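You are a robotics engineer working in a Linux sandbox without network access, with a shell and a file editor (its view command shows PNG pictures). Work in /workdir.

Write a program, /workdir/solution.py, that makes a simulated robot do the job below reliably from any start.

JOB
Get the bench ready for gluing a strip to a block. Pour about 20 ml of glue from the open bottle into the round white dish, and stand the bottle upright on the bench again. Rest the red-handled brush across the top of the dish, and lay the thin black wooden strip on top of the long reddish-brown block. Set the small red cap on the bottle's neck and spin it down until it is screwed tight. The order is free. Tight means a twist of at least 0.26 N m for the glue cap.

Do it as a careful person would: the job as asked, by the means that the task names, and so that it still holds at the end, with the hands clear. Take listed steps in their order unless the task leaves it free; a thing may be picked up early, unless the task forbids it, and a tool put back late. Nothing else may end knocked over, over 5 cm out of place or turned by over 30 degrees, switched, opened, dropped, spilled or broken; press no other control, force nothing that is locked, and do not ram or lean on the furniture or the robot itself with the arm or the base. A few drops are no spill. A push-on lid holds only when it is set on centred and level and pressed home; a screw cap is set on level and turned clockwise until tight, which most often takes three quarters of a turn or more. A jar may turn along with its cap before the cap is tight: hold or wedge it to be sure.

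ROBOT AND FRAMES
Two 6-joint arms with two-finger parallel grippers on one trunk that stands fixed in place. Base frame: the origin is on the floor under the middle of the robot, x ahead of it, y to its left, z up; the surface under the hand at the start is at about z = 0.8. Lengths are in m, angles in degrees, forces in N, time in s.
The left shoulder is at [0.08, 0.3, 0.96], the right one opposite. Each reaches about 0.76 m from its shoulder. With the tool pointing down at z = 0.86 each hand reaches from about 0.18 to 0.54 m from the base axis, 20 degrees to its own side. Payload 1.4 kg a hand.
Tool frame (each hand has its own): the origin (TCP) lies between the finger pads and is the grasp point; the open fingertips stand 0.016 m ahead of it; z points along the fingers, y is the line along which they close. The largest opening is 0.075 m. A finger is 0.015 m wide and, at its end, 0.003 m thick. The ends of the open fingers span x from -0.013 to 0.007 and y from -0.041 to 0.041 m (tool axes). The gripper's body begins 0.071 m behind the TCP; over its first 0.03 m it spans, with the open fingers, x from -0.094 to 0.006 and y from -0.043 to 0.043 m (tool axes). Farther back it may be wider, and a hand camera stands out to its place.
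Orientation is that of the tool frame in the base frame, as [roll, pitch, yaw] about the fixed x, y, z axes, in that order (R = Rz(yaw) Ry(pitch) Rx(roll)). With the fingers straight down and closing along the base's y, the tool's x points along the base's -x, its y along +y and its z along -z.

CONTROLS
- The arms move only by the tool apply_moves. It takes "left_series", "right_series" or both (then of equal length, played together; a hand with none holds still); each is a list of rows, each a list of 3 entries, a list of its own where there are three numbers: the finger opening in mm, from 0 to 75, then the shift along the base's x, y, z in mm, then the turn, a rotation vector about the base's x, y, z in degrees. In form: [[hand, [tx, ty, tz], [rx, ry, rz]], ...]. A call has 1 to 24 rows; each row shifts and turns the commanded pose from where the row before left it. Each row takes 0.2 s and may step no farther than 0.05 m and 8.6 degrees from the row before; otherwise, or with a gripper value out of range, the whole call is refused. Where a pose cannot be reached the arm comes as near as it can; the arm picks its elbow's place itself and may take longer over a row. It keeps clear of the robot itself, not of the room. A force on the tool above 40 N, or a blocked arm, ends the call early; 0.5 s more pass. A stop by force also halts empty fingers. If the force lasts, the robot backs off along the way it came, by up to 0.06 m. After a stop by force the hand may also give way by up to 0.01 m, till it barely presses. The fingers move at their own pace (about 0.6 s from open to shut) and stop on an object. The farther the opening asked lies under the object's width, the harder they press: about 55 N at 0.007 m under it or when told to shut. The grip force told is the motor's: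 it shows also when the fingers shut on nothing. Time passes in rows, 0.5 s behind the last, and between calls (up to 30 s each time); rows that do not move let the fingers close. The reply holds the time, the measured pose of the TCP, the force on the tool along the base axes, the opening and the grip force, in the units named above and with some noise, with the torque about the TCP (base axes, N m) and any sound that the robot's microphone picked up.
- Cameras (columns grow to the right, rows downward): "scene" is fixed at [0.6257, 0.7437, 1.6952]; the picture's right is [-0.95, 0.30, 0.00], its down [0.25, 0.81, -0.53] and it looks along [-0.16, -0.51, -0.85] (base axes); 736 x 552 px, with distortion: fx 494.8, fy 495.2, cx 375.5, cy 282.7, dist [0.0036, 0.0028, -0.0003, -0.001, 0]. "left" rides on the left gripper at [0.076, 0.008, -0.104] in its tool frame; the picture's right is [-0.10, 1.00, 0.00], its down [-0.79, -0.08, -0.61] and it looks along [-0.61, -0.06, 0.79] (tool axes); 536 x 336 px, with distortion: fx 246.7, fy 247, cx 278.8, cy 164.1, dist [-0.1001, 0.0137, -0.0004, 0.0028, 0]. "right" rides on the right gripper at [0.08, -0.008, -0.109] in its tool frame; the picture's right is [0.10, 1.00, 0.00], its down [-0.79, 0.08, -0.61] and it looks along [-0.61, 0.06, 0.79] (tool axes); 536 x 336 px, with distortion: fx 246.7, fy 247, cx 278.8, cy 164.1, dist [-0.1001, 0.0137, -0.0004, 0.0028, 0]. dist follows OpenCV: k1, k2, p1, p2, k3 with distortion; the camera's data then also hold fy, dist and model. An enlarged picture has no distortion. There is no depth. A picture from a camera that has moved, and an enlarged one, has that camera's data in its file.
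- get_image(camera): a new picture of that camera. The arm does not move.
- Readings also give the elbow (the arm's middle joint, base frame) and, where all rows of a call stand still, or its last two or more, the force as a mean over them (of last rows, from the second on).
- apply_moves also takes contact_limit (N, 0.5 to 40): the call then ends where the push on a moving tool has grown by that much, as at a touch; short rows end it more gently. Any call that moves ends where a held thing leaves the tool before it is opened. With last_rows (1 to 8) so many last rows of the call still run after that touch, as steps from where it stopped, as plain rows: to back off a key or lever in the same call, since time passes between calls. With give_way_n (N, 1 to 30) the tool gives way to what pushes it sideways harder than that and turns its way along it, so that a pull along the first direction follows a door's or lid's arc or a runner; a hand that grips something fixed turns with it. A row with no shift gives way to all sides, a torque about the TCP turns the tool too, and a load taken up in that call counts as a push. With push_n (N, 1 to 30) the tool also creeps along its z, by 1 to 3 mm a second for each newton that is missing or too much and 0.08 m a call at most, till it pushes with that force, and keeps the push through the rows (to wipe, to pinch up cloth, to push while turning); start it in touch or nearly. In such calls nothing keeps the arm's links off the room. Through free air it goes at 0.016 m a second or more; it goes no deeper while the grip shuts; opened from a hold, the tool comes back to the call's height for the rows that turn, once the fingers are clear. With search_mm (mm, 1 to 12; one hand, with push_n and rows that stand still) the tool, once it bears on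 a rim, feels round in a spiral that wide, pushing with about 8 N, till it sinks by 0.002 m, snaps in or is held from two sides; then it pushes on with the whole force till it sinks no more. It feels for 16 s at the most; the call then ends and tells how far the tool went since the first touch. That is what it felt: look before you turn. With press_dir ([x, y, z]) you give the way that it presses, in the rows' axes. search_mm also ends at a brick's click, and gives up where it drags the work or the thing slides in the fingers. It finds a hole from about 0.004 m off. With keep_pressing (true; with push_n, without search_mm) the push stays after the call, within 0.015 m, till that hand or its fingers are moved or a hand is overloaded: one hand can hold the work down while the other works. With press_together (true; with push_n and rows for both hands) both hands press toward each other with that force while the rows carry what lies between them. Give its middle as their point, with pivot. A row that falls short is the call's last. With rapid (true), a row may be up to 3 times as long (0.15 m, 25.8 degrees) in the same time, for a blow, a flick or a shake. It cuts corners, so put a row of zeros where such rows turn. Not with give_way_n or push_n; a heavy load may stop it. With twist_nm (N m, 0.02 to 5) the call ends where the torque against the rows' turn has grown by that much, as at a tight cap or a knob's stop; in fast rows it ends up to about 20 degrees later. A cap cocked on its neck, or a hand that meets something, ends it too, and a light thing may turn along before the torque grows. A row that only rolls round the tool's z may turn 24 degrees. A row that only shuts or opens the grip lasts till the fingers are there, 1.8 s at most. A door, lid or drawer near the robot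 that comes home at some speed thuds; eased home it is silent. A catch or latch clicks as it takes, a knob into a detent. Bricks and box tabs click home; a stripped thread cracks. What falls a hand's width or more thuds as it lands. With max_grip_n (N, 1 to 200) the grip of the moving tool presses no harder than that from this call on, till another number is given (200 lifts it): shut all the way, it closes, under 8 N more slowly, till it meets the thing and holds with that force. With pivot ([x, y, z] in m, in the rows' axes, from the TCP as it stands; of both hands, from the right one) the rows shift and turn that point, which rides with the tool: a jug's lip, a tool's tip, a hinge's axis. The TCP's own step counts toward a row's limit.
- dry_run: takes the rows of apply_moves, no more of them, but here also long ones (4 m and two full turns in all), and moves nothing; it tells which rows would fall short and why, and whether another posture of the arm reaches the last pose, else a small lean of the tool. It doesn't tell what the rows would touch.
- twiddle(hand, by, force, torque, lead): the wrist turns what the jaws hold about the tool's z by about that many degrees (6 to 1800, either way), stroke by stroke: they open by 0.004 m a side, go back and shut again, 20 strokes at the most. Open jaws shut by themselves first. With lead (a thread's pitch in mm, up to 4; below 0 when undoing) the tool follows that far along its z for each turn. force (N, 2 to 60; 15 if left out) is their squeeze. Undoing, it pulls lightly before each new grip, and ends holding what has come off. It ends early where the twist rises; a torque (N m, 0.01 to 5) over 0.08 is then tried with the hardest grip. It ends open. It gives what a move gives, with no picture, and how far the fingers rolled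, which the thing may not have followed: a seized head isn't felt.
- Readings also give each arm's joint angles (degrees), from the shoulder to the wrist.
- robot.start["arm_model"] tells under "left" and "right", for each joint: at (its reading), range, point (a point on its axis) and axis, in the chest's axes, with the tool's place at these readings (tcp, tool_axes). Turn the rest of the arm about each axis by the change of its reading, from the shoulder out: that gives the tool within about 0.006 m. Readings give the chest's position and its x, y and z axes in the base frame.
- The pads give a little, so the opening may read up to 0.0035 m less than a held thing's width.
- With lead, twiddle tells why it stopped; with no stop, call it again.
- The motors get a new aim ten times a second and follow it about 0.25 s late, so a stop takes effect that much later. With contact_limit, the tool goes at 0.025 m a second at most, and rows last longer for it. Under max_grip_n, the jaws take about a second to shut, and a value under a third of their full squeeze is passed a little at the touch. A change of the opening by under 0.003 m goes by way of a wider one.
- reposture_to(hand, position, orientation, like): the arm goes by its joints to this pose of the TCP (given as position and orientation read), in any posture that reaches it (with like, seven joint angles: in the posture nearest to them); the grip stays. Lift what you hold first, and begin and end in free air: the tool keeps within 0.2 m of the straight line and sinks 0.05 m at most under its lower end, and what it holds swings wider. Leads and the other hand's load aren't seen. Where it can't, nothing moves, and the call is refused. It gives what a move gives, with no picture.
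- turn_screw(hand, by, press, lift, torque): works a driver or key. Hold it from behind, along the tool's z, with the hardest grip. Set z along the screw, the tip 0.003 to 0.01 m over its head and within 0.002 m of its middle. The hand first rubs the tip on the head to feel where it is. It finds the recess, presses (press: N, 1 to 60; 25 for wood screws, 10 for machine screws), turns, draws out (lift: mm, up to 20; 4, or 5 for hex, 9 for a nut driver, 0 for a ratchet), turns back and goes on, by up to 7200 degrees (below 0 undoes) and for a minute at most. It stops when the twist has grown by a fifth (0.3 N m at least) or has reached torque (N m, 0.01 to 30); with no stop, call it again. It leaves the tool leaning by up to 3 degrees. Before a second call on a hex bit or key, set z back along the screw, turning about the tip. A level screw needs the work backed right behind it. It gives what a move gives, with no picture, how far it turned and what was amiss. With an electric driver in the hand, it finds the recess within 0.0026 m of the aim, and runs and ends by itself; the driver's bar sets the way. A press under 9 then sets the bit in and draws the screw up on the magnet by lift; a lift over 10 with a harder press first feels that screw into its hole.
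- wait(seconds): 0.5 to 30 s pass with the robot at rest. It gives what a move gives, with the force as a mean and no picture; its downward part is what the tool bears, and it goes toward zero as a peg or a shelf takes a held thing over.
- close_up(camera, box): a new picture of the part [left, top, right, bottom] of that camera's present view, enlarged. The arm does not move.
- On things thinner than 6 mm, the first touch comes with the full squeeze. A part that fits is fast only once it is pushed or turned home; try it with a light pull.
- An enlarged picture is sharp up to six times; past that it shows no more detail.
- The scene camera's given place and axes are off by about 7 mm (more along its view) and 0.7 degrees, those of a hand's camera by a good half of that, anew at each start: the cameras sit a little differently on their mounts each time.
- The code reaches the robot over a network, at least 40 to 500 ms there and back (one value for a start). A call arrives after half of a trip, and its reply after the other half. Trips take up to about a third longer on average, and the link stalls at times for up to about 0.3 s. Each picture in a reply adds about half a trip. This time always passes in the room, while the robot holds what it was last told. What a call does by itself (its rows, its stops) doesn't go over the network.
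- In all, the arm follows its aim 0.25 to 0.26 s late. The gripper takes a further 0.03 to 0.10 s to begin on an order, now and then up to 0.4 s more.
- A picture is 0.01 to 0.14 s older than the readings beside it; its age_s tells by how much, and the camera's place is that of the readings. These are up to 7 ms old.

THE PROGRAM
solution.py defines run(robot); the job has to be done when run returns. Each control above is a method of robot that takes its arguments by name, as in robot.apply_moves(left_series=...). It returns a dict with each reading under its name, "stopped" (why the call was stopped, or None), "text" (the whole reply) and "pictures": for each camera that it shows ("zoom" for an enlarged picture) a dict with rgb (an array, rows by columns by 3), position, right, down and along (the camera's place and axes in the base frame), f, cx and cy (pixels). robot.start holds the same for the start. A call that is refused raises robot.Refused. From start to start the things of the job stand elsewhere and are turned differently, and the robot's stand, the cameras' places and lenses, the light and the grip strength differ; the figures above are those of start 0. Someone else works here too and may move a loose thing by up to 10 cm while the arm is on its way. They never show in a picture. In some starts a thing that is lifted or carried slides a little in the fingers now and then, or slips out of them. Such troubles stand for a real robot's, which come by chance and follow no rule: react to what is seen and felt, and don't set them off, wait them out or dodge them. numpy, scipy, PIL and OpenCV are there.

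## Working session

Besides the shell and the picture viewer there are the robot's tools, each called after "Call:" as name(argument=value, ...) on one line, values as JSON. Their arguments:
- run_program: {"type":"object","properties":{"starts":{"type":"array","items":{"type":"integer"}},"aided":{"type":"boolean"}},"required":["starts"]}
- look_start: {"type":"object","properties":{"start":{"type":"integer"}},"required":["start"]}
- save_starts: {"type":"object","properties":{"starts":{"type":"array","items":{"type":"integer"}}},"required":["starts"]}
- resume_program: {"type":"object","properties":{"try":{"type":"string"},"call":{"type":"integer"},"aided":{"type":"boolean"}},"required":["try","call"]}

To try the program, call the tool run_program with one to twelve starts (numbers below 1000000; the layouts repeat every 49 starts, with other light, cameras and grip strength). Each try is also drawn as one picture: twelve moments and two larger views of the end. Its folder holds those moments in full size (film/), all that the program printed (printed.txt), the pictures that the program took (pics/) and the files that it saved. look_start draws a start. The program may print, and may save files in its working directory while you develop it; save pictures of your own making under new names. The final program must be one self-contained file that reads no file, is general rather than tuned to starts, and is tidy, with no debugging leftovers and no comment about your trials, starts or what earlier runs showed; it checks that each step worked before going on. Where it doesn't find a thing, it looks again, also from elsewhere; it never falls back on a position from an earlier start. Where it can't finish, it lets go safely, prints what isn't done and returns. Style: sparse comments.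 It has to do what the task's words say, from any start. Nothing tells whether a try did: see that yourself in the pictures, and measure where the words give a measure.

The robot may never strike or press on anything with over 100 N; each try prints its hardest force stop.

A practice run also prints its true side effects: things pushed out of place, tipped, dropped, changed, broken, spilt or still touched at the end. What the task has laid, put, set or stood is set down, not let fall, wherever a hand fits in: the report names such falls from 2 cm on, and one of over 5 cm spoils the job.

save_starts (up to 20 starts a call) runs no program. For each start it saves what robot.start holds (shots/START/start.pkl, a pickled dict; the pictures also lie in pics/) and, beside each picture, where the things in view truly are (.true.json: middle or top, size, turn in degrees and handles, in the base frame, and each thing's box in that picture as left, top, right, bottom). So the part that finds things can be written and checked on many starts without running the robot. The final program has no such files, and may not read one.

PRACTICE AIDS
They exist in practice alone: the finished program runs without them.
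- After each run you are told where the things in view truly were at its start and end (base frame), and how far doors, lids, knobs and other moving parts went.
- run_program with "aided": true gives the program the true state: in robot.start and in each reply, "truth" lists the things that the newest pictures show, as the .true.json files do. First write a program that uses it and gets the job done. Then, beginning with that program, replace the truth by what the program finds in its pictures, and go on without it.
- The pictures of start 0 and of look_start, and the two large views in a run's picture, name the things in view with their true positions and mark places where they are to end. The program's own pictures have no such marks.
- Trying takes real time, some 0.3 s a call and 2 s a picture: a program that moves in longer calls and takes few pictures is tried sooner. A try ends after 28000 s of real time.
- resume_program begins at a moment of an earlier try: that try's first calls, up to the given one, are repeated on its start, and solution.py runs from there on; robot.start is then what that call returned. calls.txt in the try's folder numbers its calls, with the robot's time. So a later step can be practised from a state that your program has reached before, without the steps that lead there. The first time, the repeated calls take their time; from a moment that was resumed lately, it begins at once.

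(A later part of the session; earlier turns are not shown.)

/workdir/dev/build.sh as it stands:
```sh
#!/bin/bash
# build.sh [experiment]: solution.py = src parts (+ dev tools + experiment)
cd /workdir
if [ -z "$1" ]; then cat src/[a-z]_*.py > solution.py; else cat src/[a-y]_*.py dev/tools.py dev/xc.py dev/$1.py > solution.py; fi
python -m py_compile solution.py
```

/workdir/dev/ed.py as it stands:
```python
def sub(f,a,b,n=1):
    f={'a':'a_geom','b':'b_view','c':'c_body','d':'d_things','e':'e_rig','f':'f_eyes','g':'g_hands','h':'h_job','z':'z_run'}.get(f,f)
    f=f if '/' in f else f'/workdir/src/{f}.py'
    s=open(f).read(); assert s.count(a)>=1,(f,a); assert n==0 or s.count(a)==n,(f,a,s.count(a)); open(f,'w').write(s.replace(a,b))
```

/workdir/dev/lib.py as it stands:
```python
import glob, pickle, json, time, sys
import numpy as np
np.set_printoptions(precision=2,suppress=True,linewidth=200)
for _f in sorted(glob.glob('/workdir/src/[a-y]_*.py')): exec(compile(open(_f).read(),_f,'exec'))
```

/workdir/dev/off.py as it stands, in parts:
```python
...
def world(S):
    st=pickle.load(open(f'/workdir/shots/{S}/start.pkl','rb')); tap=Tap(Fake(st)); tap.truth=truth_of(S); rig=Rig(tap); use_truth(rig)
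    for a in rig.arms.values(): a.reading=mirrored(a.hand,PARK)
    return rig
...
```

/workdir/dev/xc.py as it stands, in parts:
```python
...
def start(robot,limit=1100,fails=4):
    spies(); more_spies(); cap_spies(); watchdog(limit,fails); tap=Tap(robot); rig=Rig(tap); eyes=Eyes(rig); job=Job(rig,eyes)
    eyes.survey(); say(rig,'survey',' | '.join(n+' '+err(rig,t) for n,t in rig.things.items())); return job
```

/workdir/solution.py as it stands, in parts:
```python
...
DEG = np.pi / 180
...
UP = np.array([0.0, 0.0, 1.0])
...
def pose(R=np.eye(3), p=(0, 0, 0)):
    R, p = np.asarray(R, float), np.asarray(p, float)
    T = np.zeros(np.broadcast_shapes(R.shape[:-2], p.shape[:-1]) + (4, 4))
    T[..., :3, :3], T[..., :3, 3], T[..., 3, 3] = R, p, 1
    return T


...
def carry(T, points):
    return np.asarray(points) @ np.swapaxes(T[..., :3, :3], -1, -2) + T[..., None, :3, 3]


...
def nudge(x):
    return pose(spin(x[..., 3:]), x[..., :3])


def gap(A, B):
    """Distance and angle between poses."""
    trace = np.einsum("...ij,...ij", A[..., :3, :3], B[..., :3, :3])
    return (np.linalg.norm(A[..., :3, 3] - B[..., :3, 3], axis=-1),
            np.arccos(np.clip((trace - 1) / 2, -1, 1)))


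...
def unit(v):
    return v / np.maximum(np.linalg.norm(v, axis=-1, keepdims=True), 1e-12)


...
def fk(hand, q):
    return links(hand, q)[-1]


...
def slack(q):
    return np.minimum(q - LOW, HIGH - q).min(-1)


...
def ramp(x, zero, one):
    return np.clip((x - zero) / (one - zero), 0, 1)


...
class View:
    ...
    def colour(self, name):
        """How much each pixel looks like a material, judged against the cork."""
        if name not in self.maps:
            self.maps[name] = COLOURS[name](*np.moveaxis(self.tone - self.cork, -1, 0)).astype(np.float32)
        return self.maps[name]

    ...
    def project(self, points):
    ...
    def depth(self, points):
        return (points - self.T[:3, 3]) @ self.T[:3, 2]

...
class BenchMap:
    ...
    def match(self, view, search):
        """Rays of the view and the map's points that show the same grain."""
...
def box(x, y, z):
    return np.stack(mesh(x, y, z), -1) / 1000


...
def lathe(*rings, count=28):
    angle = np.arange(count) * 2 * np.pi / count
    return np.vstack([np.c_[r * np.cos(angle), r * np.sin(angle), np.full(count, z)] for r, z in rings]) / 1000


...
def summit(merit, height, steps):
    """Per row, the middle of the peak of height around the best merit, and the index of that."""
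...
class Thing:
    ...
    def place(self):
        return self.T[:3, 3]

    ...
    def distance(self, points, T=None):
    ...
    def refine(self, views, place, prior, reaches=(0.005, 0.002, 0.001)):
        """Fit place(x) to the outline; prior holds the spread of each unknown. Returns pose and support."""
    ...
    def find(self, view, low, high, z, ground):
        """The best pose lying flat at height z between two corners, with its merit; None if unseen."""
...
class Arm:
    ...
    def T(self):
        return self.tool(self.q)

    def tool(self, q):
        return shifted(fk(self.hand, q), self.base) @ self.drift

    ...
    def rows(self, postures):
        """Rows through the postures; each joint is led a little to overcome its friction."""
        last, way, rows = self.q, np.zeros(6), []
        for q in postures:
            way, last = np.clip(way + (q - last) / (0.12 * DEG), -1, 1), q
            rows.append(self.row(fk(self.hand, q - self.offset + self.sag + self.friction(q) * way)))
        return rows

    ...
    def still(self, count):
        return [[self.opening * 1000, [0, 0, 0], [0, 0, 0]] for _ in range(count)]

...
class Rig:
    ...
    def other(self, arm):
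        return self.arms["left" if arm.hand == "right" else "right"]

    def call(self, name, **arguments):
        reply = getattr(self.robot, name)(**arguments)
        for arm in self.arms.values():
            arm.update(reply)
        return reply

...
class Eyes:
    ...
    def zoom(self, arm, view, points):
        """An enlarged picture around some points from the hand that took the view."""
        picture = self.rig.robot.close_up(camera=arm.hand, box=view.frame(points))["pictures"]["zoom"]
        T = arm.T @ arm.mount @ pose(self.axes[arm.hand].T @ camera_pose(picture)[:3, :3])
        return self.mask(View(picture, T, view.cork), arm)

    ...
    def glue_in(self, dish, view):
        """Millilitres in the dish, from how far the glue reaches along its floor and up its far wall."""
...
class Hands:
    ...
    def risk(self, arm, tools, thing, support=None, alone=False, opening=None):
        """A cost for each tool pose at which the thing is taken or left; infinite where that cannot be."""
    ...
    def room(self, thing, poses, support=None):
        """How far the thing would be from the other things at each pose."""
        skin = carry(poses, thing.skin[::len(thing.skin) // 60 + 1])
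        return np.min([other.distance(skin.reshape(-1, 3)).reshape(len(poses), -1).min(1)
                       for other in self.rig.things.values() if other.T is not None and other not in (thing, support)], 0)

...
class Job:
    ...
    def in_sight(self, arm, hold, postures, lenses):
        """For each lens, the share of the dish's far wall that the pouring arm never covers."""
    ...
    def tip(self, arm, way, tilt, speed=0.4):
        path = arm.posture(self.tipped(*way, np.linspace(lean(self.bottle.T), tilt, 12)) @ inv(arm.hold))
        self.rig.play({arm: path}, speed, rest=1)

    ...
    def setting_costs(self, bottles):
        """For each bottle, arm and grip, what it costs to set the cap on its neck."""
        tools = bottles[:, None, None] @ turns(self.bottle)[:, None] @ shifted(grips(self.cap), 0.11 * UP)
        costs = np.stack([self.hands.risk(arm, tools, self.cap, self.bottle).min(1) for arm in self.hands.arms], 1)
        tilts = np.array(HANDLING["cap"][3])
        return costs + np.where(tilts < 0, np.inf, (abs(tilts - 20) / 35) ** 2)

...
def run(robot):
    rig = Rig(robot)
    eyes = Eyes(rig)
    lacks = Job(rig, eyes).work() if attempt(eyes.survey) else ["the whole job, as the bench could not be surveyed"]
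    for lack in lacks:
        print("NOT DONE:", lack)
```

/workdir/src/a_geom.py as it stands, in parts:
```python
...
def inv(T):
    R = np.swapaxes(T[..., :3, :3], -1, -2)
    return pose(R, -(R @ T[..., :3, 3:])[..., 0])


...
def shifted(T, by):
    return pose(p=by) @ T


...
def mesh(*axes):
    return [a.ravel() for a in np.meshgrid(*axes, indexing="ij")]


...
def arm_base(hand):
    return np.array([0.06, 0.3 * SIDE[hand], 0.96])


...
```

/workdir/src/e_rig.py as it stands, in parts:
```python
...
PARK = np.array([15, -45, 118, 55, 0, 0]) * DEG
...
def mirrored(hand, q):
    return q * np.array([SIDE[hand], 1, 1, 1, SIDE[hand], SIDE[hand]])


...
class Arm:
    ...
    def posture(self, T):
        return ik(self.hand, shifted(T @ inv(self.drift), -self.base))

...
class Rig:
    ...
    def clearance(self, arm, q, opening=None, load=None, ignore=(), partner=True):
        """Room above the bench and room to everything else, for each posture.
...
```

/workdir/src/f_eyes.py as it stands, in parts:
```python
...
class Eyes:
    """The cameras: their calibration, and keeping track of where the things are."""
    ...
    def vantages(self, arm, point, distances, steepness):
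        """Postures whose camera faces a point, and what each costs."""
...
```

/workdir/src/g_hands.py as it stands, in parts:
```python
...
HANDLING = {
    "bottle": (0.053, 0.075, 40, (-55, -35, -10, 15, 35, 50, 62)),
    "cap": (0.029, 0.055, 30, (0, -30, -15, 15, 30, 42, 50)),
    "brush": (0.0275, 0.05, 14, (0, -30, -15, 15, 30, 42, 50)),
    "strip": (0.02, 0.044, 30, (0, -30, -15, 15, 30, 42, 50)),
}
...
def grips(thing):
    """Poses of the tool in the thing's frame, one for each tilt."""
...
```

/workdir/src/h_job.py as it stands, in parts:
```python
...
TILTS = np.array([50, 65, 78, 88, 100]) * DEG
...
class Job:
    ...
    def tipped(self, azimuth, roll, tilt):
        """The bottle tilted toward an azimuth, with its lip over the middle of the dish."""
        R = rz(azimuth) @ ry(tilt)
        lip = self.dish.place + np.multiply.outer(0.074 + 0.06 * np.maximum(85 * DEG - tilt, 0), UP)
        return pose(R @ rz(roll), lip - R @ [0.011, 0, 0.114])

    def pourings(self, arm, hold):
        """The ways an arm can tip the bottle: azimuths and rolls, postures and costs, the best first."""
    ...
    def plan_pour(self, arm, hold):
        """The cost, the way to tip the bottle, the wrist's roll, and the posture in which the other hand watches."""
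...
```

```bash
cd /workdir/dev; cat >> ed.py <<'E'
import re
def between(f,first,last,new):
    """replace whole lines from the one containing first through the one containing last (same indent as the first)"""
    f={'a':'a_geom','b':'b_view','c':'c_body','d':'d_things','e':'e_rig','f':'f_eyes','g':'g_hands','h':'h_job','z':'z_run'}[f]
    f=f'/workdir/src/{f}.py'; L=open(f).read().split('\n'); hits=[i for i,l in enumerate(L) if first in l]; assert len(hits)==1,(first,hits)
    i=hits[0]; j=next(k for k in range(i,i+12) if last in L[k]); ind=re.match(' *',L[i]).group()
    L[i:j+1]=[ind+l if l else l for l in new.split('\n')]; open(f,'w').write('\n'.join(L))
E
python - <<'E'
from ed import between as B
B('d','found, best = summit(sharp','[sharp[best] > 16])','''found, best = summit(sharp * beyond * bias, slope, steps[6:-6])
pixels = uv[keep] + found[:, None] * normal[keep]
rows.append(np.c_[points[keep], normal[keep], pixels][sharp[best] > 16])''')
B('d','found, best = summit(red','[red[best] > 0.15])','''found, best = summit(red * bias, red, steps[6:-6])
pixels = uv[keep] + found[:, None] * normal[keep]
rows.append(np.c_[points[keep], normal[keep], pixels][red[best] > 0.15])''')
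B('d','errors.append(((view.project(points)','errors.append','''across = ((view.project(points) - rows[:, 5:]) * rows[:, 3:5]).sum(1)
errors.append(across * view.depth(points) / depth)''')
B('d','fit = least_squares(misfit','loss=','''fit = least_squares(misfit, x, bounds=(-4 * prior, 4 * prior), x_scale=prior, f_scale=0.8, xtol=1e-3,
                    ftol=1e-4, loss="cauchy" if reach < 0.003 else "soft_l1")''')
B('d','under = np.maximum(','0.35 * view','''on_block = self.support is not None and not self.support.round
under = np.maximum(view.colour("cork"), 0.35 * view.colour("maroon") * on_block)''')
B('d','spots = (spots[::len(spots) // 1500','[0])[:, :2]','''spread = [-35, -18, 0, 18, 35]
spots = (spots[::len(spots) // 1500 + 1, None] + box(spread, spread, [0])[:, :2]).reshape(-1, 2)''')
B('e','stopped = self.call("apply_moves"','["stopped"]','''series = {arm.hand + "_series": own + arm.still(count - len(own)) for arm, own in rows.items()}
stopped = self.call("apply_moves", **series)["stopped"]''')
B('e','if (room < np.minimum(need,','run[-1] - run','''near_ends = np.minimum(room[0] + 0.15 * run, room[-1] + 0.15 * (run[-1] - run))
if (room < np.minimum(need, near_ends) - 0.002).any():''')
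B('f','"""Correct the hand\'s pose by a thing','"""','''"""Correct the hand's pose by a known thing just ahead of it; False if that is not seen near its place."""''')
B('f','return own[:6], own[12:]','return','''shift = own[12:] + (fk(hand, homes[k]) - fk(hand, homes[k] + own[:6]))[:3, 3]
return own[:6], shift, mounts[k] @ nudge(own[6:12])''')
B('f','hits = [hit for view,','ground in zip','''hits = filter(None, (thing.find(view, low, high, thing.level, ground) for view, ground in zip(views, grounds)))''')
B('f','covered = bare < 0.05','else 0.2)','''empty = bare > (0.55 if thing.name in ("felt", "bottle") else 0.2)
covered = bare < 0.05 and not thing.support
thing.lost = empty or edged + fit < (0.35 if covered else 0.6)
wanted = gap(thing.T, T)[0] > 0.008 or focus and thing is focus.support''')
B('f','elif edged > 0.45 and thing is focus','and thing is focus.support','elif edged > 0.45 and thing is focus or edged > 0.6 and wanted:')
B('f','cost = ramp(slack(q), 25','0) ** 2 + ramp(floor','''cost = ramp(slack(q), 25 * DEG, 0) ** 2 + ramp(floor, 0.12, 0.02) ** 2 + ramp(room, 0.05, 0.01) ** 2
cost += 0.1 * abs(q - arm.q).max(1)''')
B('f','uv = view.project(T[:3, 3] + np.stack([radius','-1) / 1000)','''profile = np.stack([radius * np.cos(angle), radius * np.sin(angle), height + 0 * angle], -1) / 1000
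uv = view.project(T[:3, 3] + profile)''')
B('f','fitted, edged = thing.refine([view], lambda x: T @ nudge',' reaches)','''fitted, edged = thing.refine([view], lambda x: T @ nudge(x[:6]) @ start @ pose(p=x[6] * UP),
                             spread, reaches)''')
B('g','return np.min([other.distance(skin',' 0)','''others = [other for other in self.rig.things.values() if other.T is not None and other not in (thing, support)]
return np.min([other.distance(skin.reshape(-1, 3)).reshape(len(poses), -1).min(1) for other in others], 0)''')
B('g','costs = self.risk(arm, starts','np.inf)[:, None]','''result = np.where(free & (distance < max(now, 0.58)), np.minimum(after, 30 * distance), np.inf)
costs = self.risk(arm, starts, None, opening=0.002) + self.risk(arm, ends, thing, opening=0.002)
costs += 0.2 * abs(roll) + (result + 3 * abs(push))[:, None]''')
B('h','return poses, ramp(self.hands.room(self.brush','0.008) + 40','''crowded = ramp(self.hands.room(self.brush, poses, self.dish), 0.03, 0.008)
return poses, crowded + 40 * abs(along) + 8 * abs(pitch)''')
B('h','cost = ramp(slack(q).min(1)','0.004) ** 2','''cost = ramp(slack(q).min(1), 16 * DEG, 2 * DEG) ** 2
cost += ramp(room, 0.02, 0.004) ** 2 + ramp(floor, 0.025, 0.007) ** 2''')
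B('h','centres = np.concatenate([centres, carry(arm.tool(postures)','1).reshape','''bottle = carry(arm.tool(postures) @ hold, box([0], [0], [20, 45, 70, 100]))
centres = np.concatenate([centres, bottle], 1).reshape(-1, 3)''')
B('h','strain += 2 * np.linalg.norm(lenses','axis=1)','''away = lenses - self.dish.place
strain += 2 * np.linalg.norm(away, axis=1) + 2 * abs(unit(away)[:, 2] - 0.77)''')
B('h','"""Bring the tilted bottle over','"""','''"""Bring the tilted bottle and the other hand's camera to the dish; returns the arm and the way to tip."""''')
B('h','self.poured = eyes.glue_in(self.dish,','eyes.zoom','''close = eyes.zoom(watcher, view, carry(self.dish.T, lathe((40, 0), (40, 35))))
self.poured = eyes.glue_in(self.dish, close)''')
B('h','costs += 0.5 * ramp(self.hands.room(self.bottle','return spots, costs +','''costs += 0.5 * ramp(self.hands.room(self.bottle, spots), 0.06, 0.02)
costs += 0.5 * ramp(self.dish.distance(spots[:, :3, 3]), 0.11, 0.05)
costs += self.setting_costs(spots).min((1, 2)) + np.linalg.norm(spots[:, :3, 3] - self.bottle.place, axis=1)
return spots, costs''')
E
./build.sh; cd ..; awk 'length>120' solution.py; grep -n "def room" -A6 solution.py; grep -n "result" solution.py; grep -n "def in_hand" -A22 solution.py | sed -n 8,14p; grep -n "def review" -A24 solution.py | tail -15;  grep -n "def glue_in" -A14 solution.py | tail -6
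```

```text
1471:    def room(self, thing, poses, support=None):
1472-        """How far the thing would be from the other things at each pose."""
1473-        skin = carry(poses, thing.skin[::len(thing.skin) // 60 + 1])
1474-        others = [other for other in self.rig.things.values() if other.T is not None and other not in (thing, support)]
1475-        return np.min([other.distance(skin.reshape(-1, 3)).reshape(len(poses), -1).min(1) for other in others], 0)
1476-
1477-    def spots(self, thing):
1563:            result = np.where(free & (distance < max(now, 0.58)), np.minimum(after, 30 * distance), np.inf)
1565:            costs += 0.2 * abs(roll) + (result + 3 * abs(push))[:, None]
1568:        cost, arm, start, end, result = min(options, key=lambda option: option[0])
1578:            thing.T, thing.lost = result, True
1383-        def fit(start, reaches):
1384-            fitted, edged = thing.refine([view], lambda x: T @ nudge(x[:6]) @ start @ pose(p=x[6] * UP),
1385-                                         spread, reaches)
1386-            return inv(T) @ fitted, edged
1387-
1388-        best = fit(guess, (0.0015, 0.001))
1389-        margin = best[1] + 0.12
1303-            T, edged, fit, bare = found
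1304-            empty = bare > (0.55 if thing.name in ("felt", "bottle") else 0.2)
1305-            covered = bare < 0.05 and not thing.support
1306-            thing.lost = empty or edged + fit < (0.35 if covered else 0.6)
1307-            wanted = gap(thing.T, T)[0] > 0.008 or focus and thing is focus.support
1308-            if thing.lost:
1309-                self.seek(thing, views + [self.around(thing)], 0.16)
1310-            elif edged > 0.45 and thing is focus or edged > 0.6 and wanted:
1311-                thing.T = T
1312-            seen |= thing is focus and not thing.lost
1313-        return seen
1314-
1315-    def vantages(self, arm, point, distances, steepness):
1316-        """Postures whose camera faces a point, and what each costs."""
1317-        azimuth, down, roll, distance = mesh(np.arange(0, 360, 12) * DEG, np.array(steepness) * DEG,
1364-        angle = np.arctan2(away[1], away[0]) + np.linspace(-75, 75, 51)[:, None] * DEG
1365-        profile = np.stack([radius * np.cos(angle), radius * np.sin(angle), height + 0 * angle], -1) / 1000
1366-        uv = view.project(T[:3, 3] + profile)
1367-        yellow = sample(view.tone[..., 1], uv)[view.shows(uv).all(1)]
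1368-        if edged < 0.5 or len(yellow) < 8:
1369-            raise Trouble("the dish is not in sight")
```

```bash
cd /workdir/dev; python - <<'E'
from ed import sub
sub('g','result = np.where(free','nearness = np.where(free')
sub('g','(result + 3 * abs(push))','(nearness + 3 * abs(push))')
E
./build.sh; awk 'length>120' ../solution.py
```

```text
(no output)
```

Call:
run_program(starts=[180,207], aided=true)

```text
start 180: the program ran to its end; ended at 495 s after 304 calls; force stops 0; side effects: none; picture: runs/061_start180/film.png
truly, at the start (base frame, m): glue bottle middle [0.695, 0.059, 0.857], turned -146.0 degrees; glue dish middle [0.668, -0.177, 0.817], turned -91.0 degrees; cork-faced assembly bench top [0.64, 0.02, 0.8], turned -180.0 degrees; glue brush middle [0.699, 0.319, 0.808], turned 124.0 degrees; ebony strip middle [0.523, -0.059, 0.803], turned 156.0 degrees; mahogany block middle [0.511, -0.294, 0.809], turned 3.0 degrees; glue cap middle [0.581, 0.12, 0.812], turned -180.0 degrees; felt buffing block middle [0.751, 0.14, 0.815], turned -180.0 degrees
truly, at the end (base frame, m): glue bottle middle [0.467, -0.108, 0.857], turned -157.0 degrees; glue dish middle [0.668, -0.177, 0.817], turned -91.0 degrees; cork-faced assembly bench top [0.64, 0.02, 0.8], turned -180.0 degrees; glue brush middle [0.671, -0.173, 0.842], turned 32.0 degrees; ebony strip middle [0.511, -0.294, 0.821], turned -176.0 degrees; mahogany block middle [0.511, -0.294, 0.809], turned 3.0 degrees; glue cap middle [0.467, -0.108, 0.906], turned -136.0 degrees

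start 207: the program ran to its end; ended at 539 s after 352 calls; force stops 0; side effects: none; picture: runs/061_start207/film.png
truly, at the start (base frame, m): glue bottle middle [0.654, 0.099, 0.857], turned 96.0 degrees; glue dish middle [0.705, -0.041, 0.817], turned -46.0 degrees; cork-faced assembly bench top [0.64, 0.07, 0.8], turned -180.0 degrees; glue brush middle [0.743, 0.335, 0.808], turned -67.0 degrees; ebony strip middle [0.61, -0.003, 0.803], turned -60.0 degrees; mahogany block middle [0.645, -0.24, 0.809], turned -86.0 degrees; glue cap middle [0.631, 0.17, 0.812], turned -180.0 degrees; felt buffing block middle [0.801, 0.19, 0.815], turned -180.0 degrees
truly, at the end (base frame, m): glue bottle middle [0.464, -0.107, 0.857], turned 108.0 degrees; glue dish middle [0.705, -0.041, 0.817], turned -46.0 degrees; cork-faced assembly bench top [0.64, 0.07, 0.8], turned -180.0 degrees; glue brush middle [0.707, -0.046, 0.842], turned -51.0 degrees; ebony strip middle [0.646, -0.24, 0.821], turned -123.0 degrees; mahogany block middle [0.645, -0.24, 0.809], turned -86.0 degrees; glue cap middle [0.464, -0.107, 0.906], turned -147.0 degrees
```

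```bash
cd /workdir; cat src/[a-z]_*.py | cmp - solution.py && echo "solution.py is the final build"; wc -l solution.py; ls runs | tail -3; grep -nE "truth|pickle|open\(|import " solution.py
```

```text
solution.py is the final build
2091 solution.py
060_start203
061_start180
061_start207
6:import copy
8:import cv2
9:import numpy as np
10:from scipy.optimize import least_squares
11:from scipy.spatial.distance import cdist
12:from scipy.spatial.transform import Rotation
```

Call:
run_program(starts=[40,41,42,43,44,45,46,47,48,5003,61234,777777])

```text
start 40: the program ran to its end; ended at 440 s after 276 calls; force stops 0; side effects: none; picture: runs/062_start40/film.png
truly, at the start (base frame, m): glue bottle middle [0.523, 0.121, 0.857], turned -164.0 degrees; glue dish middle [0.571, 0.03, 0.817], turned 74.0 degrees; cork-faced assembly bench top [0.59, 0.12, 0.8], turned -180.0 degrees; glue brush middle [0.468, 0.518, 0.808], turned 178.0 degrees; ebony strip middle [0.408, 0.184, 0.803], turned -163.0 degrees; mahogany block middle [0.454, -0.148, 0.809], turned 32.0 degrees; glue cap middle [0.47, 0.253, 0.812], turned -180.0 degrees; felt buffing block middle [0.64, 0.273, 0.815], turned -180.0 degrees
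truly, at the end (base frame, m): glue bottle middle [0.422, 0.1, 0.857], turned -148.0 degrees; glue dish middle [0.571, 0.03, 0.817], turned 74.0 degrees; cork-faced assembly bench top [0.59, 0.12, 0.8], turned -180.0 degrees; glue brush middle [0.577, 0.026, 0.841], turned 128.0 degrees; ebony strip middle [0.454, -0.15, 0.821], turned -148.0 degrees; mahogany block middle [0.454, -0.148, 0.809], turned 32.0 degrees; glue cap middle [0.422, 0.1, 0.906], turned -127.0 degrees

start 41: the program ran to its end; ended at 494 s after 307 calls; force stops 0; side effects: none; picture: runs/062_start41/film.png
truly, at the start (base frame, m): glue bottle middle [0.604, -0.129, 0.857], turned 79.0 degrees; glue dish middle [0.602, -0.273, 0.817], turned 96.0 degrees; cork-faced assembly bench top [0.54, 0.02, 0.8], turned -180.0 degrees; glue brush middle [0.496, 0.126, 0.808], turned -66.0 degrees; ebony strip middle [0.288, -0.19, 0.803], turned 69.0 degrees; mahogany block middle [0.429, -0.477, 0.809], turned 43.0 degrees; glue cap middle [0.42, -0.062, 0.812], turned -180.0 degrees; felt buffing block middle [0.59, -0.042, 0.815], turned -180.0 degrees
truly, at the end (base frame, m): glue bottle middle [0.41, -0.178, 0.857], turned 28.0 degrees; glue dish middle [0.602, -0.273, 0.817], turned 96.0 degrees; cork-faced assembly bench top [0.54, 0.02, 0.8], turned -180.0 degrees; glue brush middle [0.602, -0.277, 0.842], turned -129.0 degrees; ebony strip middle [0.428, -0.479, 0.821], turned 43.0 degrees; mahogany block middle [0.429, -0.477, 0.809], turned 43.0 degrees; glue cap middle [0.41, -0.178, 0.906], turned -123.0 degrees
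rest_brush failed: a move was stopped: stopped in row 6 (right hand): the held thing left the tool; the commanded pose is now the measured one

start 42: the program ran to its end; ended at 449 s after 277 calls; force stops 0; side effects: none; picture: runs/062_start42/film.png
truly, at the start (base frame, m): glue bottle middle [0.442, 0.295, 0.857], turned -144.0 degrees; glue dish middle [0.639, 0.212, 0.817], turned -80.0 degrees; cork-faced assembly bench top [0.59, 0.12, 0.8], turned -180.0 degrees; glue brush middle [0.377, 0.515, 0.808], turned -61.0 degrees; ebony strip middle [0.329, 0.089, 0.803], turned 51.0 degrees; mahogany block middle [0.529, -0.104, 0.809], turned -69.0 degrees; glue cap middle [0.47, 0.374, 0.812], turned -180.0 degrees
truly, at the end (base frame, m): glue bottle middle [0.452, 0.128, 0.857], turned -176.0 degrees; glue dish middle [0.639, 0.212, 0.817], turned -80.0 degrees; cork-faced assembly bench top [0.59, 0.12, 0.8], turned -180.0 degrees; glue brush middle [0.639, 0.211, 0.842], turned -160.0 degrees; ebony strip middle [0.516, -0.069, 0.821], turned 111.0 degrees; mahogany block middle [0.529, -0.104, 0.809], turned -69.0 degrees; glue cap middle [0.452, 0.128, 0.906], turned -156.0 degrees

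start 43: the program ran to its end; ended at 491 s after 269 calls; force stops 0; side effects: none; picture: runs/062_start43/film.png
truly, at the start (base frame, m): glue bottle middle [0.605, -0.186, 0.857], turned -163.0 degrees; glue dish middle [0.506, -0.279, 0.817], turned 107.0 degrees; cork-faced assembly bench top [0.59, 0.02, 0.8], turned -180.0 degrees; glue brush middle [0.433, 0.181, 0.808], turned 1.0 degrees; ebony strip middle [0.383, -0.194, 0.803], turned 45.0 degrees; mahogany block middle [0.549, -0.5, 0.809], turned -20.0 degrees; glue cap middle [0.47, -0.062, 0.812], turned -180.0 degrees; felt buffing block middle [0.64, -0.042, 0.815], turned -180.0 degrees
truly, at the end (base frame, m): glue bottle middle [0.353, -0.215, 0.857], turned -180.0 degrees; glue dish middle [0.506, -0.279, 0.817], turned 107.0 degrees; cork-faced assembly bench top [0.59, 0.02, 0.8], turned -180.0 degrees; glue brush middle [0.51, -0.283, 0.842], turned -78.0 degrees; ebony strip middle [0.55, -0.499, 0.821], turned -20.0 degrees; mahogany block middle [0.549, -0.499, 0.809], turned -21.0 degrees; glue cap middle [0.353, -0.215, 0.906], turned -141.0 degrees

start 44: the program ran to its end; ended at 401 s after 246 calls; force stops 0; side effects: none; picture: runs/062_start44/film.png
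truly, at the start (base frame, m): glue bottle middle [0.365, 0.23, 0.857], turned -158.0 degrees; glue dish middle [0.358, 0.08, 0.817], turned -6.0 degrees; cork-faced assembly bench top [0.54, 0.07, 0.8], turned -180.0 degrees; glue brush middle [0.512, 0.504, 0.808], turned 91.0 degrees; ebony strip middle [0.352, 0.165, 0.803], turned -174.0 degrees; mahogany block middle [0.465, -0.135, 0.809], turned -12.0 degrees; glue cap middle [0.42, 0.318, 0.812], turned -180.0 degrees; felt buffing block middle [0.59, 0.338, 0.815], turned -180.0 degrees
truly, at the end (base frame, m): glue bottle middle [0.335, 0.238, 0.857], turned -173.0 degrees; glue dish middle [0.358, 0.08, 0.817], turned -6.0 degrees; cork-faced assembly bench top [0.54, 0.07, 0.8], turned -180.0 degrees; glue brush middle [0.363, 0.079, 0.842], turned 7.0 degrees; ebony strip middle [0.465, -0.135, 0.821], turned 168.0 degrees; mahogany block middle [0.465, -0.135, 0.809], turned -13.0 degrees; glue cap middle [0.335, 0.238, 0.905], turned -125.0 degrees; felt buffing block middle [0.59, 0.338, 0.815], turned -180.0 degrees

start 45: the program ran to its end; ended at 458 s after 301 calls; force stops 0; side effects: none; picture: runs/062_start45/film.png
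truly, at the start (base frame, m): glue bottle middle [0.517, 0.068, 0.857], turned 143.0 degrees; glue dish middle [0.679, -0.201, 0.817], turned 113.0 degrees; cork-faced assembly bench top [0.49, 0.07, 0.8], turned -180.0 degrees; glue brush middle [0.57, 0.377, 0.808], turned 130.0 degrees; ebony strip middle [0.44, 0.061, 0.803], turned 102.0 degrees; mahogany block middle [0.475, -0.245, 0.809], turned 80.0 degrees; glue cap middle [0.526, 0.17, 0.812], turned -180.0 degrees; felt buffing block middle [0.696, 0.19, 0.815], turned -180.0 degrees
truly, at the end (base frame, m): glue bottle middle [0.446, 0.03, 0.857], turned 150.0 degrees; glue dish middle [0.679, -0.201, 0.817], turned 113.0 degrees; cork-faced assembly bench top [0.49, 0.07, 0.8], turned -180.0 degrees; glue brush middle [0.684, -0.2, 0.842], turned -8.0 degrees; ebony strip middle [0.474, -0.246, 0.821], turned 80.0 degrees; mahogany block middle [0.475, -0.245, 0.809], turned 80.0 degrees; glue cap middle [0.446, 0.03, 0.906], turned -117.0 degrees

start 46: the program ran to its end; ended at 541 s after 328 calls; force stops 0; side effects: none; picture: runs/062_start46/film.png
truly, at the start (base frame, m): glue bottle middle [0.635, -0.074, 0.857], turned -115.0 degrees; glue dish middle [0.633, -0.282, 0.817], turned 177.0 degrees; cork-faced assembly bench top [0.64, 0.07, 0.8], turned -180.0 degrees; glue brush middle [0.529, 0.147, 0.808], turned 141.0 degrees; ebony strip middle [0.485, -0.117, 0.803], turned 9.0 degrees; mahogany block middle [0.534, -0.459, 0.809], turned -92.0 degrees; glue cap middle [0.52, -0.014, 0.812], turned -180.0 degrees; felt buffing block middle [0.69, 0.006, 0.815], turned -180.0 degrees
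truly, at the end (base frame, m): glue bottle middle [0.401, -0.077, 0.857], turned -104.0 degrees; glue dish middle [0.633, -0.282, 0.817], turned 177.0 degrees; cork-faced assembly bench top [0.64, 0.07, 0.8], turned -180.0 degrees; glue brush middle [0.638, -0.281, 0.842], turned 25.0 degrees; ebony strip middle [0.533, -0.46, 0.821], turned -93.0 degrees; mahogany block middle [0.534, -0.459, 0.809], turned -92.0 degrees; glue cap middle [0.401, -0.077, 0.906], turned -95.0 degrees
pour failed: the bottle has slipped out
rest_brush failed: a move was stopped: stopped in row 6 (right hand): the held thing left the tool; the commanded pose is now the measured one

start 47: the program ran to its end; ended at 496 s after 289 calls; force stops 0; side effects: none; picture: runs/062_start47/film.png
truly, at the start (base frame, m): glue bottle middle [0.635, 0.045, 0.857], turned -133.0 degrees; glue dish middle [0.765, -0.139, 0.817], turned -157.0 degrees; cork-faced assembly bench top [0.54, 0.12, 0.8], turned -180.0 degrees; glue brush middle [0.624, 0.325, 0.808], turned -11.0 degrees; ebony strip middle [0.54, 0.123, 0.803], turned 161.0 degrees; mahogany block middle [0.483, -0.264, 0.809], turned 37.0 degrees; glue cap middle [0.589, 0.22, 0.812], turned -180.0 degrees; felt buffing block middle [0.759, 0.24, 0.815], turned -180.0 degrees
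truly, at the end (base frame, m): glue bottle middle [0.468, 0.067, 0.857], turned -114.0 degrees; glue dish middle [0.765, -0.139, 0.817], turned -157.0 degrees; cork-faced assembly bench top [0.54, 0.12, 0.8], turned -180.0 degrees; glue brush middle [0.769, -0.138, 0.842], turned -167.0 degrees; ebony strip middle [0.482, -0.264, 0.821], turned 37.0 degrees; mahogany block middle [0.483, -0.264, 0.809], turned 37.0 degrees; glue cap middle [0.468, 0.067, 0.906], turned -137.0 degrees
pour failed: no way to take the bottle where it is needed
pour failed: no way to take the bottle where it is needed
pour failed: no way to take the bottle where it is needed
pour failed: no way to take the bottle where it is needed
pour failed: no way to take the bottle where it is needed
pour failed: no way to take the bottle where it is needed
NOT DONE: the glue is not poured

start 48: the program ran to its end; ended at 433 s after 256 calls; force stops 0; side effects: none; picture: runs/062_start48/film.png
truly, at the start (base frame, m): glue bottle middle [0.612, 0.057, 0.857], turned 175.0 degrees; glue dish middle [0.442, 0.085, 0.817], turned -39.0 degrees; cork-faced assembly bench top [0.54, 0.02, 0.8], turned -180.0 degrees; glue brush middle [0.364, 0.419, 0.808], turned -54.0 degrees; ebony strip middle [0.346, -0.084, 0.803], turned 163.0 degrees; mahogany block middle [0.554, -0.202, 0.809], turned 79.0 degrees; glue cap middle [0.42, 0.208, 0.812], turned -180.0 degrees; felt buffing block middle [0.59, 0.228, 0.815], turned -180.0 degrees
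truly, at the end (base frame, m): glue bottle middle [0.363, -0.034, 0.857], turned -173.0 degrees; glue dish middle [0.442, 0.085, 0.817], turned -39.0 degrees; cork-faced assembly bench top [0.54, 0.02, 0.8], turned -180.0 degrees; glue brush middle [0.441, 0.085, 0.842], turned -112.0 degrees; ebony strip middle [0.554, -0.203, 0.821], turned -100.0 degrees; mahogany block middle [0.554, -0.202, 0.809], turned 79.0 degrees; glue cap middle [0.363, -0.034, 0.906], turned -132.0 degrees

start 5003: the program ran to its end; ended at 490 s after 277 calls; force stops 0; side effects: none; picture: runs/062_start5003/film.png
truly, at the start (base frame, m): glue bottle middle [0.606, 0.102, 0.857], turned -17.0 degrees; glue dish middle [0.534, -0.16, 0.817], turned 3.0 degrees; cork-faced assembly bench top [0.54, 0.07, 0.8], turned -180.0 degrees; glue brush middle [0.382, 0.274, 0.808], turned 5.0 degrees; ebony strip middle [0.263, -0.071, 0.803], turned -97.0 degrees; mahogany block middle [0.362, -0.045, 0.809], turned -107.0 degrees; glue cap middle [0.42, 0.221, 0.812], turned -180.0 degrees; felt buffing block middle [0.59, 0.241, 0.815], turned -180.0 degrees
truly, at the end (base frame, m): glue bottle middle [0.469, -0.033, 0.857], turned -5.0 degrees; glue dish middle [0.534, -0.16, 0.817], turned 3.0 degrees; cork-faced assembly bench top [0.54, 0.07, 0.8], turned -180.0 degrees; glue brush middle [0.534, -0.16, 0.842], turned -32.0 degrees; ebony strip middle [0.361, -0.046, 0.821], turned -106.0 degrees; mahogany block middle [0.362, -0.045, 0.809], turned -107.0 degrees; glue cap middle [0.469, -0.033, 0.906], turned -66.0 degrees

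start 61234: the program ran to its end; ended at 629 s after 395 calls; force stops 0; side effects: none; picture: runs/062_start61234/film.png
truly, at the start (base frame, m): glue bottle middle [0.695, 0.059, 0.857], turned -146.0 degrees; glue dish middle [0.668, -0.177, 0.817], turned -91.0 degrees; cork-faced assembly bench top [0.64, 0.02, 0.8], turned -180.0 degrees; glue brush middle [0.699, 0.319, 0.808], turned 124.0 degrees; ebony strip middle [0.523, -0.059, 0.803], turned 156.0 degrees; mahogany block middle [0.511, -0.294, 0.809], turned 3.0 degrees; glue cap middle [0.581, 0.12, 0.812], turned -180.0 degrees; felt buffing block middle [0.751, 0.14, 0.815], turned -180.0 degrees
truly, at the end (base frame, m): glue bottle middle [0.473, -0.11, 0.857], turned -153.0 degrees; glue dish middle [0.668, -0.177, 0.817], turned -91.0 degrees; cork-faced assembly bench top [0.64, 0.02, 0.8], turned -180.0 degrees; glue brush middle [0.672, -0.176, 0.842], turned 31.0 degrees; ebony strip middle [0.511, -0.294, 0.821], turned -177.0 degrees; mahogany block middle [0.511, -0.294, 0.809], turned 3.0 degrees; glue cap middle [0.473, -0.11, 0.905], turned -146.0 degrees

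start 777777: the program ran to its end; ended at 429 s after 265 calls; force stops 0; side effects: none; picture: runs/062_start777777/film.png
truly, at the start (base frame, m): glue bottle middle [0.593, 0.138, 0.857], turned 177.0 degrees; glue dish middle [0.521, 0.037, 0.817], turned 127.0 degrees; cork-faced assembly bench top [0.64, 0.07, 0.8], turned -180.0 degrees; glue brush middle [0.536, 0.54, 0.808], turned -64.0 degrees; ebony strip middle [0.518, 0.207, 0.803], turned -85.0 degrees; mahogany block middle [0.544, -0.076, 0.809], turned 1.0 degrees; glue cap middle [0.52, 0.323, 0.812], turned -180.0 degrees; felt buffing block middle [0.69, 0.343, 0.815], turned -180.0 degrees
truly, at the end (base frame, m): glue bottle middle [0.401, 0.135, 0.857], turned 151.0 degrees; glue dish middle [0.521, 0.037, 0.817], turned 127.0 degrees; cork-faced assembly bench top [0.64, 0.07, 0.8], turned -180.0 degrees; glue brush middle [0.527, 0.039, 0.842], turned 32.0 degrees; ebony strip middle [0.506, -0.075, 0.821], turned -9.0 degrees; mahogany block middle [0.544, -0.076, 0.809], turned 1.0 degrees; glue cap middle [0.401, 0.135, 0.906], turned -140.0 degrees
```

Call:
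save_starts(starts=[47])

```text
shots/47: start.pkl, pics/000_scene.true.json, pics/000_right.true.json, pics/000_left.true.json
```

```bash
cd /workdir/dev; cat > a_tmp.py <<'E'
from off import *
rig=world(47); eyes=Eyes(rig); job=Job(rig,eyes); print(rig.low,rig.high,job.dish.place)
G=grips(job.bottle)
for arm in rig.arms.values():
  for t,g in zip(HANDLING['bottle'][3],G):
    hold=inv(g)
    ways=np.stack(mesh(np.arange(0,360,8)*DEG,np.arange(0,360,8)*DEG),1)
    q=arm.posture(job.tipped(ways[:,:1],ways[:,1:],TILTS)@inv(hold))
    s=slack(q).min(1); sm=(s>3*DEG)&(abs(np.diff(q,axis=1)).max((1,2))<35*DEG)
    w,qq,c=job.pourings(arm,hold)
    print(arm.hand,t,'best slack',round(s.max()/DEG,1),'smooth',sm.sum(),'clear',len(w),c[:1],(w[:1]/DEG),'plan',job.plan_pour(arm,hold)[0] if len(w) else None)
for arm in rig.arms.values():
    st,c=eyes.vantages(arm,job.dish.place+.02*UP,(0.24,0.3,0.38),(42,52,62)); print(arm.hand,len(st),np.sort(c)[:3])
E
python a_tmp.py
```

```text
[ 0.25 -0.5 ] [0.83 0.74] [ 0.77 -0.14  0.8 ]
left -55 best slack -10.2 smooth 0 clear 0 [] [] plan None
left -35 best slack -10.2 smooth 0 clear 0 [] [] plan None
left -10 best slack -10.2 smooth 0 clear 0 [] [] plan None
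left 15 best slack -10.2 smooth 0 clear 0 [] [] plan None
left 35 best slack -10.2 smooth 0 clear 0 [] [] plan None
left 50 best slack -10.2 smooth 0 clear 0 [] [] plan None
left 62 best slack -10.2 smooth 0 clear 0 [] [] plan None
right -55 best slack 1.0 smooth 0 clear 0 [] [] plan None
right -35 best slack -3.9 smooth 0 clear 0 [] [] plan None
right -10 best slack -10.2 smooth 0 clear 0 [] [] plan None
right 15 best slack -10.2 smooth 0 clear 0 [] [] plan None
right 35 best slack -10.2 smooth 0 clear 0 [] [] plan None
right 50 best slack -10.2 smooth 0 clear 0 [] [] plan None
right 62 best slack 15.8 smooth 21 clear 0 [] [] plan None
left 10 [0.17 0.19 0.33]
right 112 [0.13 0.14 0.14]
```

```bash
cd /workdir/dev; cat > a_tmp.py <<'E'
from off import *
rig=world(47); eyes=Eyes(rig); job=Job(rig,eyes); arm=rig.arms['right']
G=grips(job.bottle); T0=job.dish.T.copy(); inward=unit((arm_base('right')-job.dish.place)*[1,1,0])
ways=np.stack(mesh(np.arange(0,360,8)*DEG,np.arange(0,360,8)*DEG),1)
for k in (0,6):
  hold=inv(G[k])
  for d in (0,.006,.012,.018,.03,.04):
    job.dish.T=shifted(T0,d*inward); P=job.tipped(ways[:,:1],ways[:,1:],TILTS)@inv(hold); job.dish.T=T0 if d<.02 else job.dish.T
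    q=arm.posture(P); s=slack(q).min(1); b=np.argsort(-s)[:30]; b=b[s[b]>min(3*DEG,s.max()-1e-6)]
    floor,room=(a.reshape(len(b),-1) for a in rig.clearance(arm,q[b].reshape(-1,6),.053,(job.bottle,hold),partner=mirrored('left',PARK)))
    j=np.argmax(np.minimum(floor.min(1),room.min(1)))
    print(k,d,(s>3*DEG).sum(),ways[b[j]]/DEG,'slack',(slack(q[b[j]])/DEG).round(),'floor',(floor[j]*1e3).round(),'room',(room[j]*1e3).round())
E
python a_tmp.py
```

```text
0 0 0 [264. 256.] slack [ 1. 12. 23. 29. 33.] floor [30. 35. 43. 42. 47.] room [18. 18. 13. 12. 20.]
0 0.006 0 [264. 256.] slack [ 1. 12. 23. 32. 36.] floor [30. 35. 43. 42. 47.] room [17. 18. 15. 14. 22.]
0 0.012 5 [256. 256.] slack [ 5. 17. 26. 31. 35.] floor [30. 35. 43. 42. 47.] room [17. 17. 15. 15. 23.]
0 0.018 6 [264. 248.] slack [ 7. 17. 27. 35. 40.] floor [32. 39. 48. 48. 53.] room [17. 16. 17. 21. 30.]
0 0.03 13 [264. 248.] slack [ 7. 17. 27. 35. 46.] floor [32. 39. 48. 48. 53.] room [18. 18. 18. 18. 25.]
0 0.04 20 [264. 248.] slack [ 7. 17. 27. 35. 46.] floor [32. 39. 48. 48. 53.] room [18. 18. 18. 18. 25.]
6 0 21 [272.  80.] slack [ 3. 13. 17. 18. 16.] floor [33. 40. 42. 35. 24.] room [21. 19. 11.  2. -3.]
6 0.006 38 [272.  80.] slack [12. 19. 22. 23. 16.] floor [33. 40. 42. 35. 24.] room [20. 19. 13.  3. -3.]
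6 0.012 50 [264.  80.] slack [18. 26. 30. 27. 15.] floor [33. 40. 42. 35. 24.] room [20. 18. 13.  6.  3.]
6 0.018 63 [280.  80.] slack [21. 24. 25. 25. 17.] floor [33. 40. 42. 35. 24.] room [20. 19. 14.  6.  3.]
6 0.03 96 [104. 288.] slack [21. 25. 27. 28. 19.] floor [33. 40. 50. 36. 25.] room [20. 19. 15.  6.  0.]
6 0.04 117 [104. 296.] slack [19. 23. 26. 27. 20.] floor [32. 39. 49. 38. 27.] room [20. 18. 15. 10.  5.]
```

Call:
save_starts(starts=[40,41,42,43,44,45,46,48])

```text
shots/40: start.pkl, pics/000_scene.true.json, pics/000_right.true.json, pics/000_left.true.json
shots/41: start.pkl, pics/000_scene.true.json, pics/000_right.true.json, pics/000_left.true.json
shots/42: start.pkl, pics/000_scene.true.json, pics/000_right.true.json, pics/000_left.true.json
shots/43: start.pkl, pics/000_scene.true.json, pics/000_right.true.json, pics/000_left.true.json
shots/44: start.pkl, pics/000_scene.true.json, pics/000_right.true.json, pics/000_left.true.json
shots/45: start.pkl, pics/000_scene.true.json, pics/000_right.true.json, pics/000_left.true.json
shots/46: start.pkl, pics/000_scene.true.json, pics/000_right.true.json, pics/000_left.true.json
shots/48: start.pkl, pics/000_scene.true.json, pics/000_right.true.json, pics/000_left.true.json
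```

```bash
cd /workdir/dev; cp ../solution.py final_v1.py; python - <<'E'
from ed import sub, between as B
sub('h','''    def pourings(self, arm, hold):
        """The ways an arm can tip the bottle: azimuths and rolls, postures and costs, the best first."""
        ways = np.stack(mesh(np.arange(0, 360, 8) * DEG, np.arange(0, 360, 8) * DEG), 1)
        q = arm.posture(self.tipped(ways[:, :1], ways[:, 1:], TILTS) @ inv(hold))
''','''    def pourings(self, arm, hold, first):
        """The ways an arm can tip the bottle (azimuth, roll, first tilt), their postures and costs, the best first."""
        ways = np.stack(mesh(np.arange(0, 360, 8) * DEG, np.arange(0, 360, 8) * DEG, [first]), 1)
        q = arm.posture(self.tipped(ways[:, :1], ways[:, 1:2], np.r_[first, TILTS]) @ inv(hold))
''')
sub('h','TILTS = np.array([50, 65, 78, 88, 100]) * DEG','FIRST_TILTS, TILTS = np.array([50, 62]) * DEG, np.array([65, 78, 88, 100]) * DEG')
B('h','for way, q, cost in list(zip(*self.pourings','return best','''for first, penalty in zip(FIRST_TILTS, (0, 1)):
    for way, q, cost in list(zip(*self.pourings(arm, hold, first)))[:50]:
        if cost + penalty + strain.min(initial=np.inf) < best[0] - 0.1:
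            room = np.min([self.rig.clearance(watcher, stands, partner=posture)[1] for posture in q[::2]], 0)
            costs = cost + penalty + strain + np.where(room > 0.02, ramp(room, 0.05, 0.02), np.inf)
            costs += 4 * (1 - self.in_sight(arm, hold, q[2:], lenses))
            best = min(best, (costs.min(), way, q[0, 5], stands[np.argmin(costs)]), key=lambda one: one[0])
    if best[0] < 2.5:
        break
return best''')
sub('h','self.tipped(*way, TILTS[0]) @ inv(arm.hold)','self.tipped(*way) @ inv(arm.hold)')
sub('h','self.tipped(*way, np.linspace(','self.tipped(*way[:2], np.linspace(')
sub('h','self.tip(arm, way, TILTS[0], 0.7)','self.tip(arm, way, way[2], 0.7)')
E
cat > a_tmp.py <<'E'
from off import *
import os
for S in [int(a) for a in sys.argv[1:]]:
    if not os.path.exists(f'/workdir/shots/{S}/start.pkl'): print(S,'no shot'); continue
    rig=world(S); eyes=Eyes(rig); job=Job(rig,eyes)
    if job.dish.T is None or rig.low is None: print(S,'no dish'); continue
    job.bottle.T=None; hold=inv(grips(job.bottle)[0]); T0=job.dish.T; out=[]
    for dx in (0,.008):
        job.dish.T=shifted(T0,[dx,0,0])
        r=min(((*job.plan_pour(a,hold),a.hand) for a in rig.arms.values()),key=lambda r:r[0])
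        out.append((r[0],r[1][2]/DEG if r[1] is not None else 0,r[4][0]))
    if max(o[0] for o in out)>1.7: print(S,T0[:2,3],' '.join(f'{c:.1f}/{f:.0f}{h}' for c,f,h in out),flush=True)
E
time python a_tmp.py $(seq 0 48)
```

```text
11 [ 0.7  -0.04] 1.4/50r 1.7/50r
13 [ 0.72 -0.23] 3.4/50r 3.7/62r
47 [ 0.77 -0.14] 7.5/62r 7.9/62r
real	5m29.107s
user	5m3.966s
sys	0m35.538s
```

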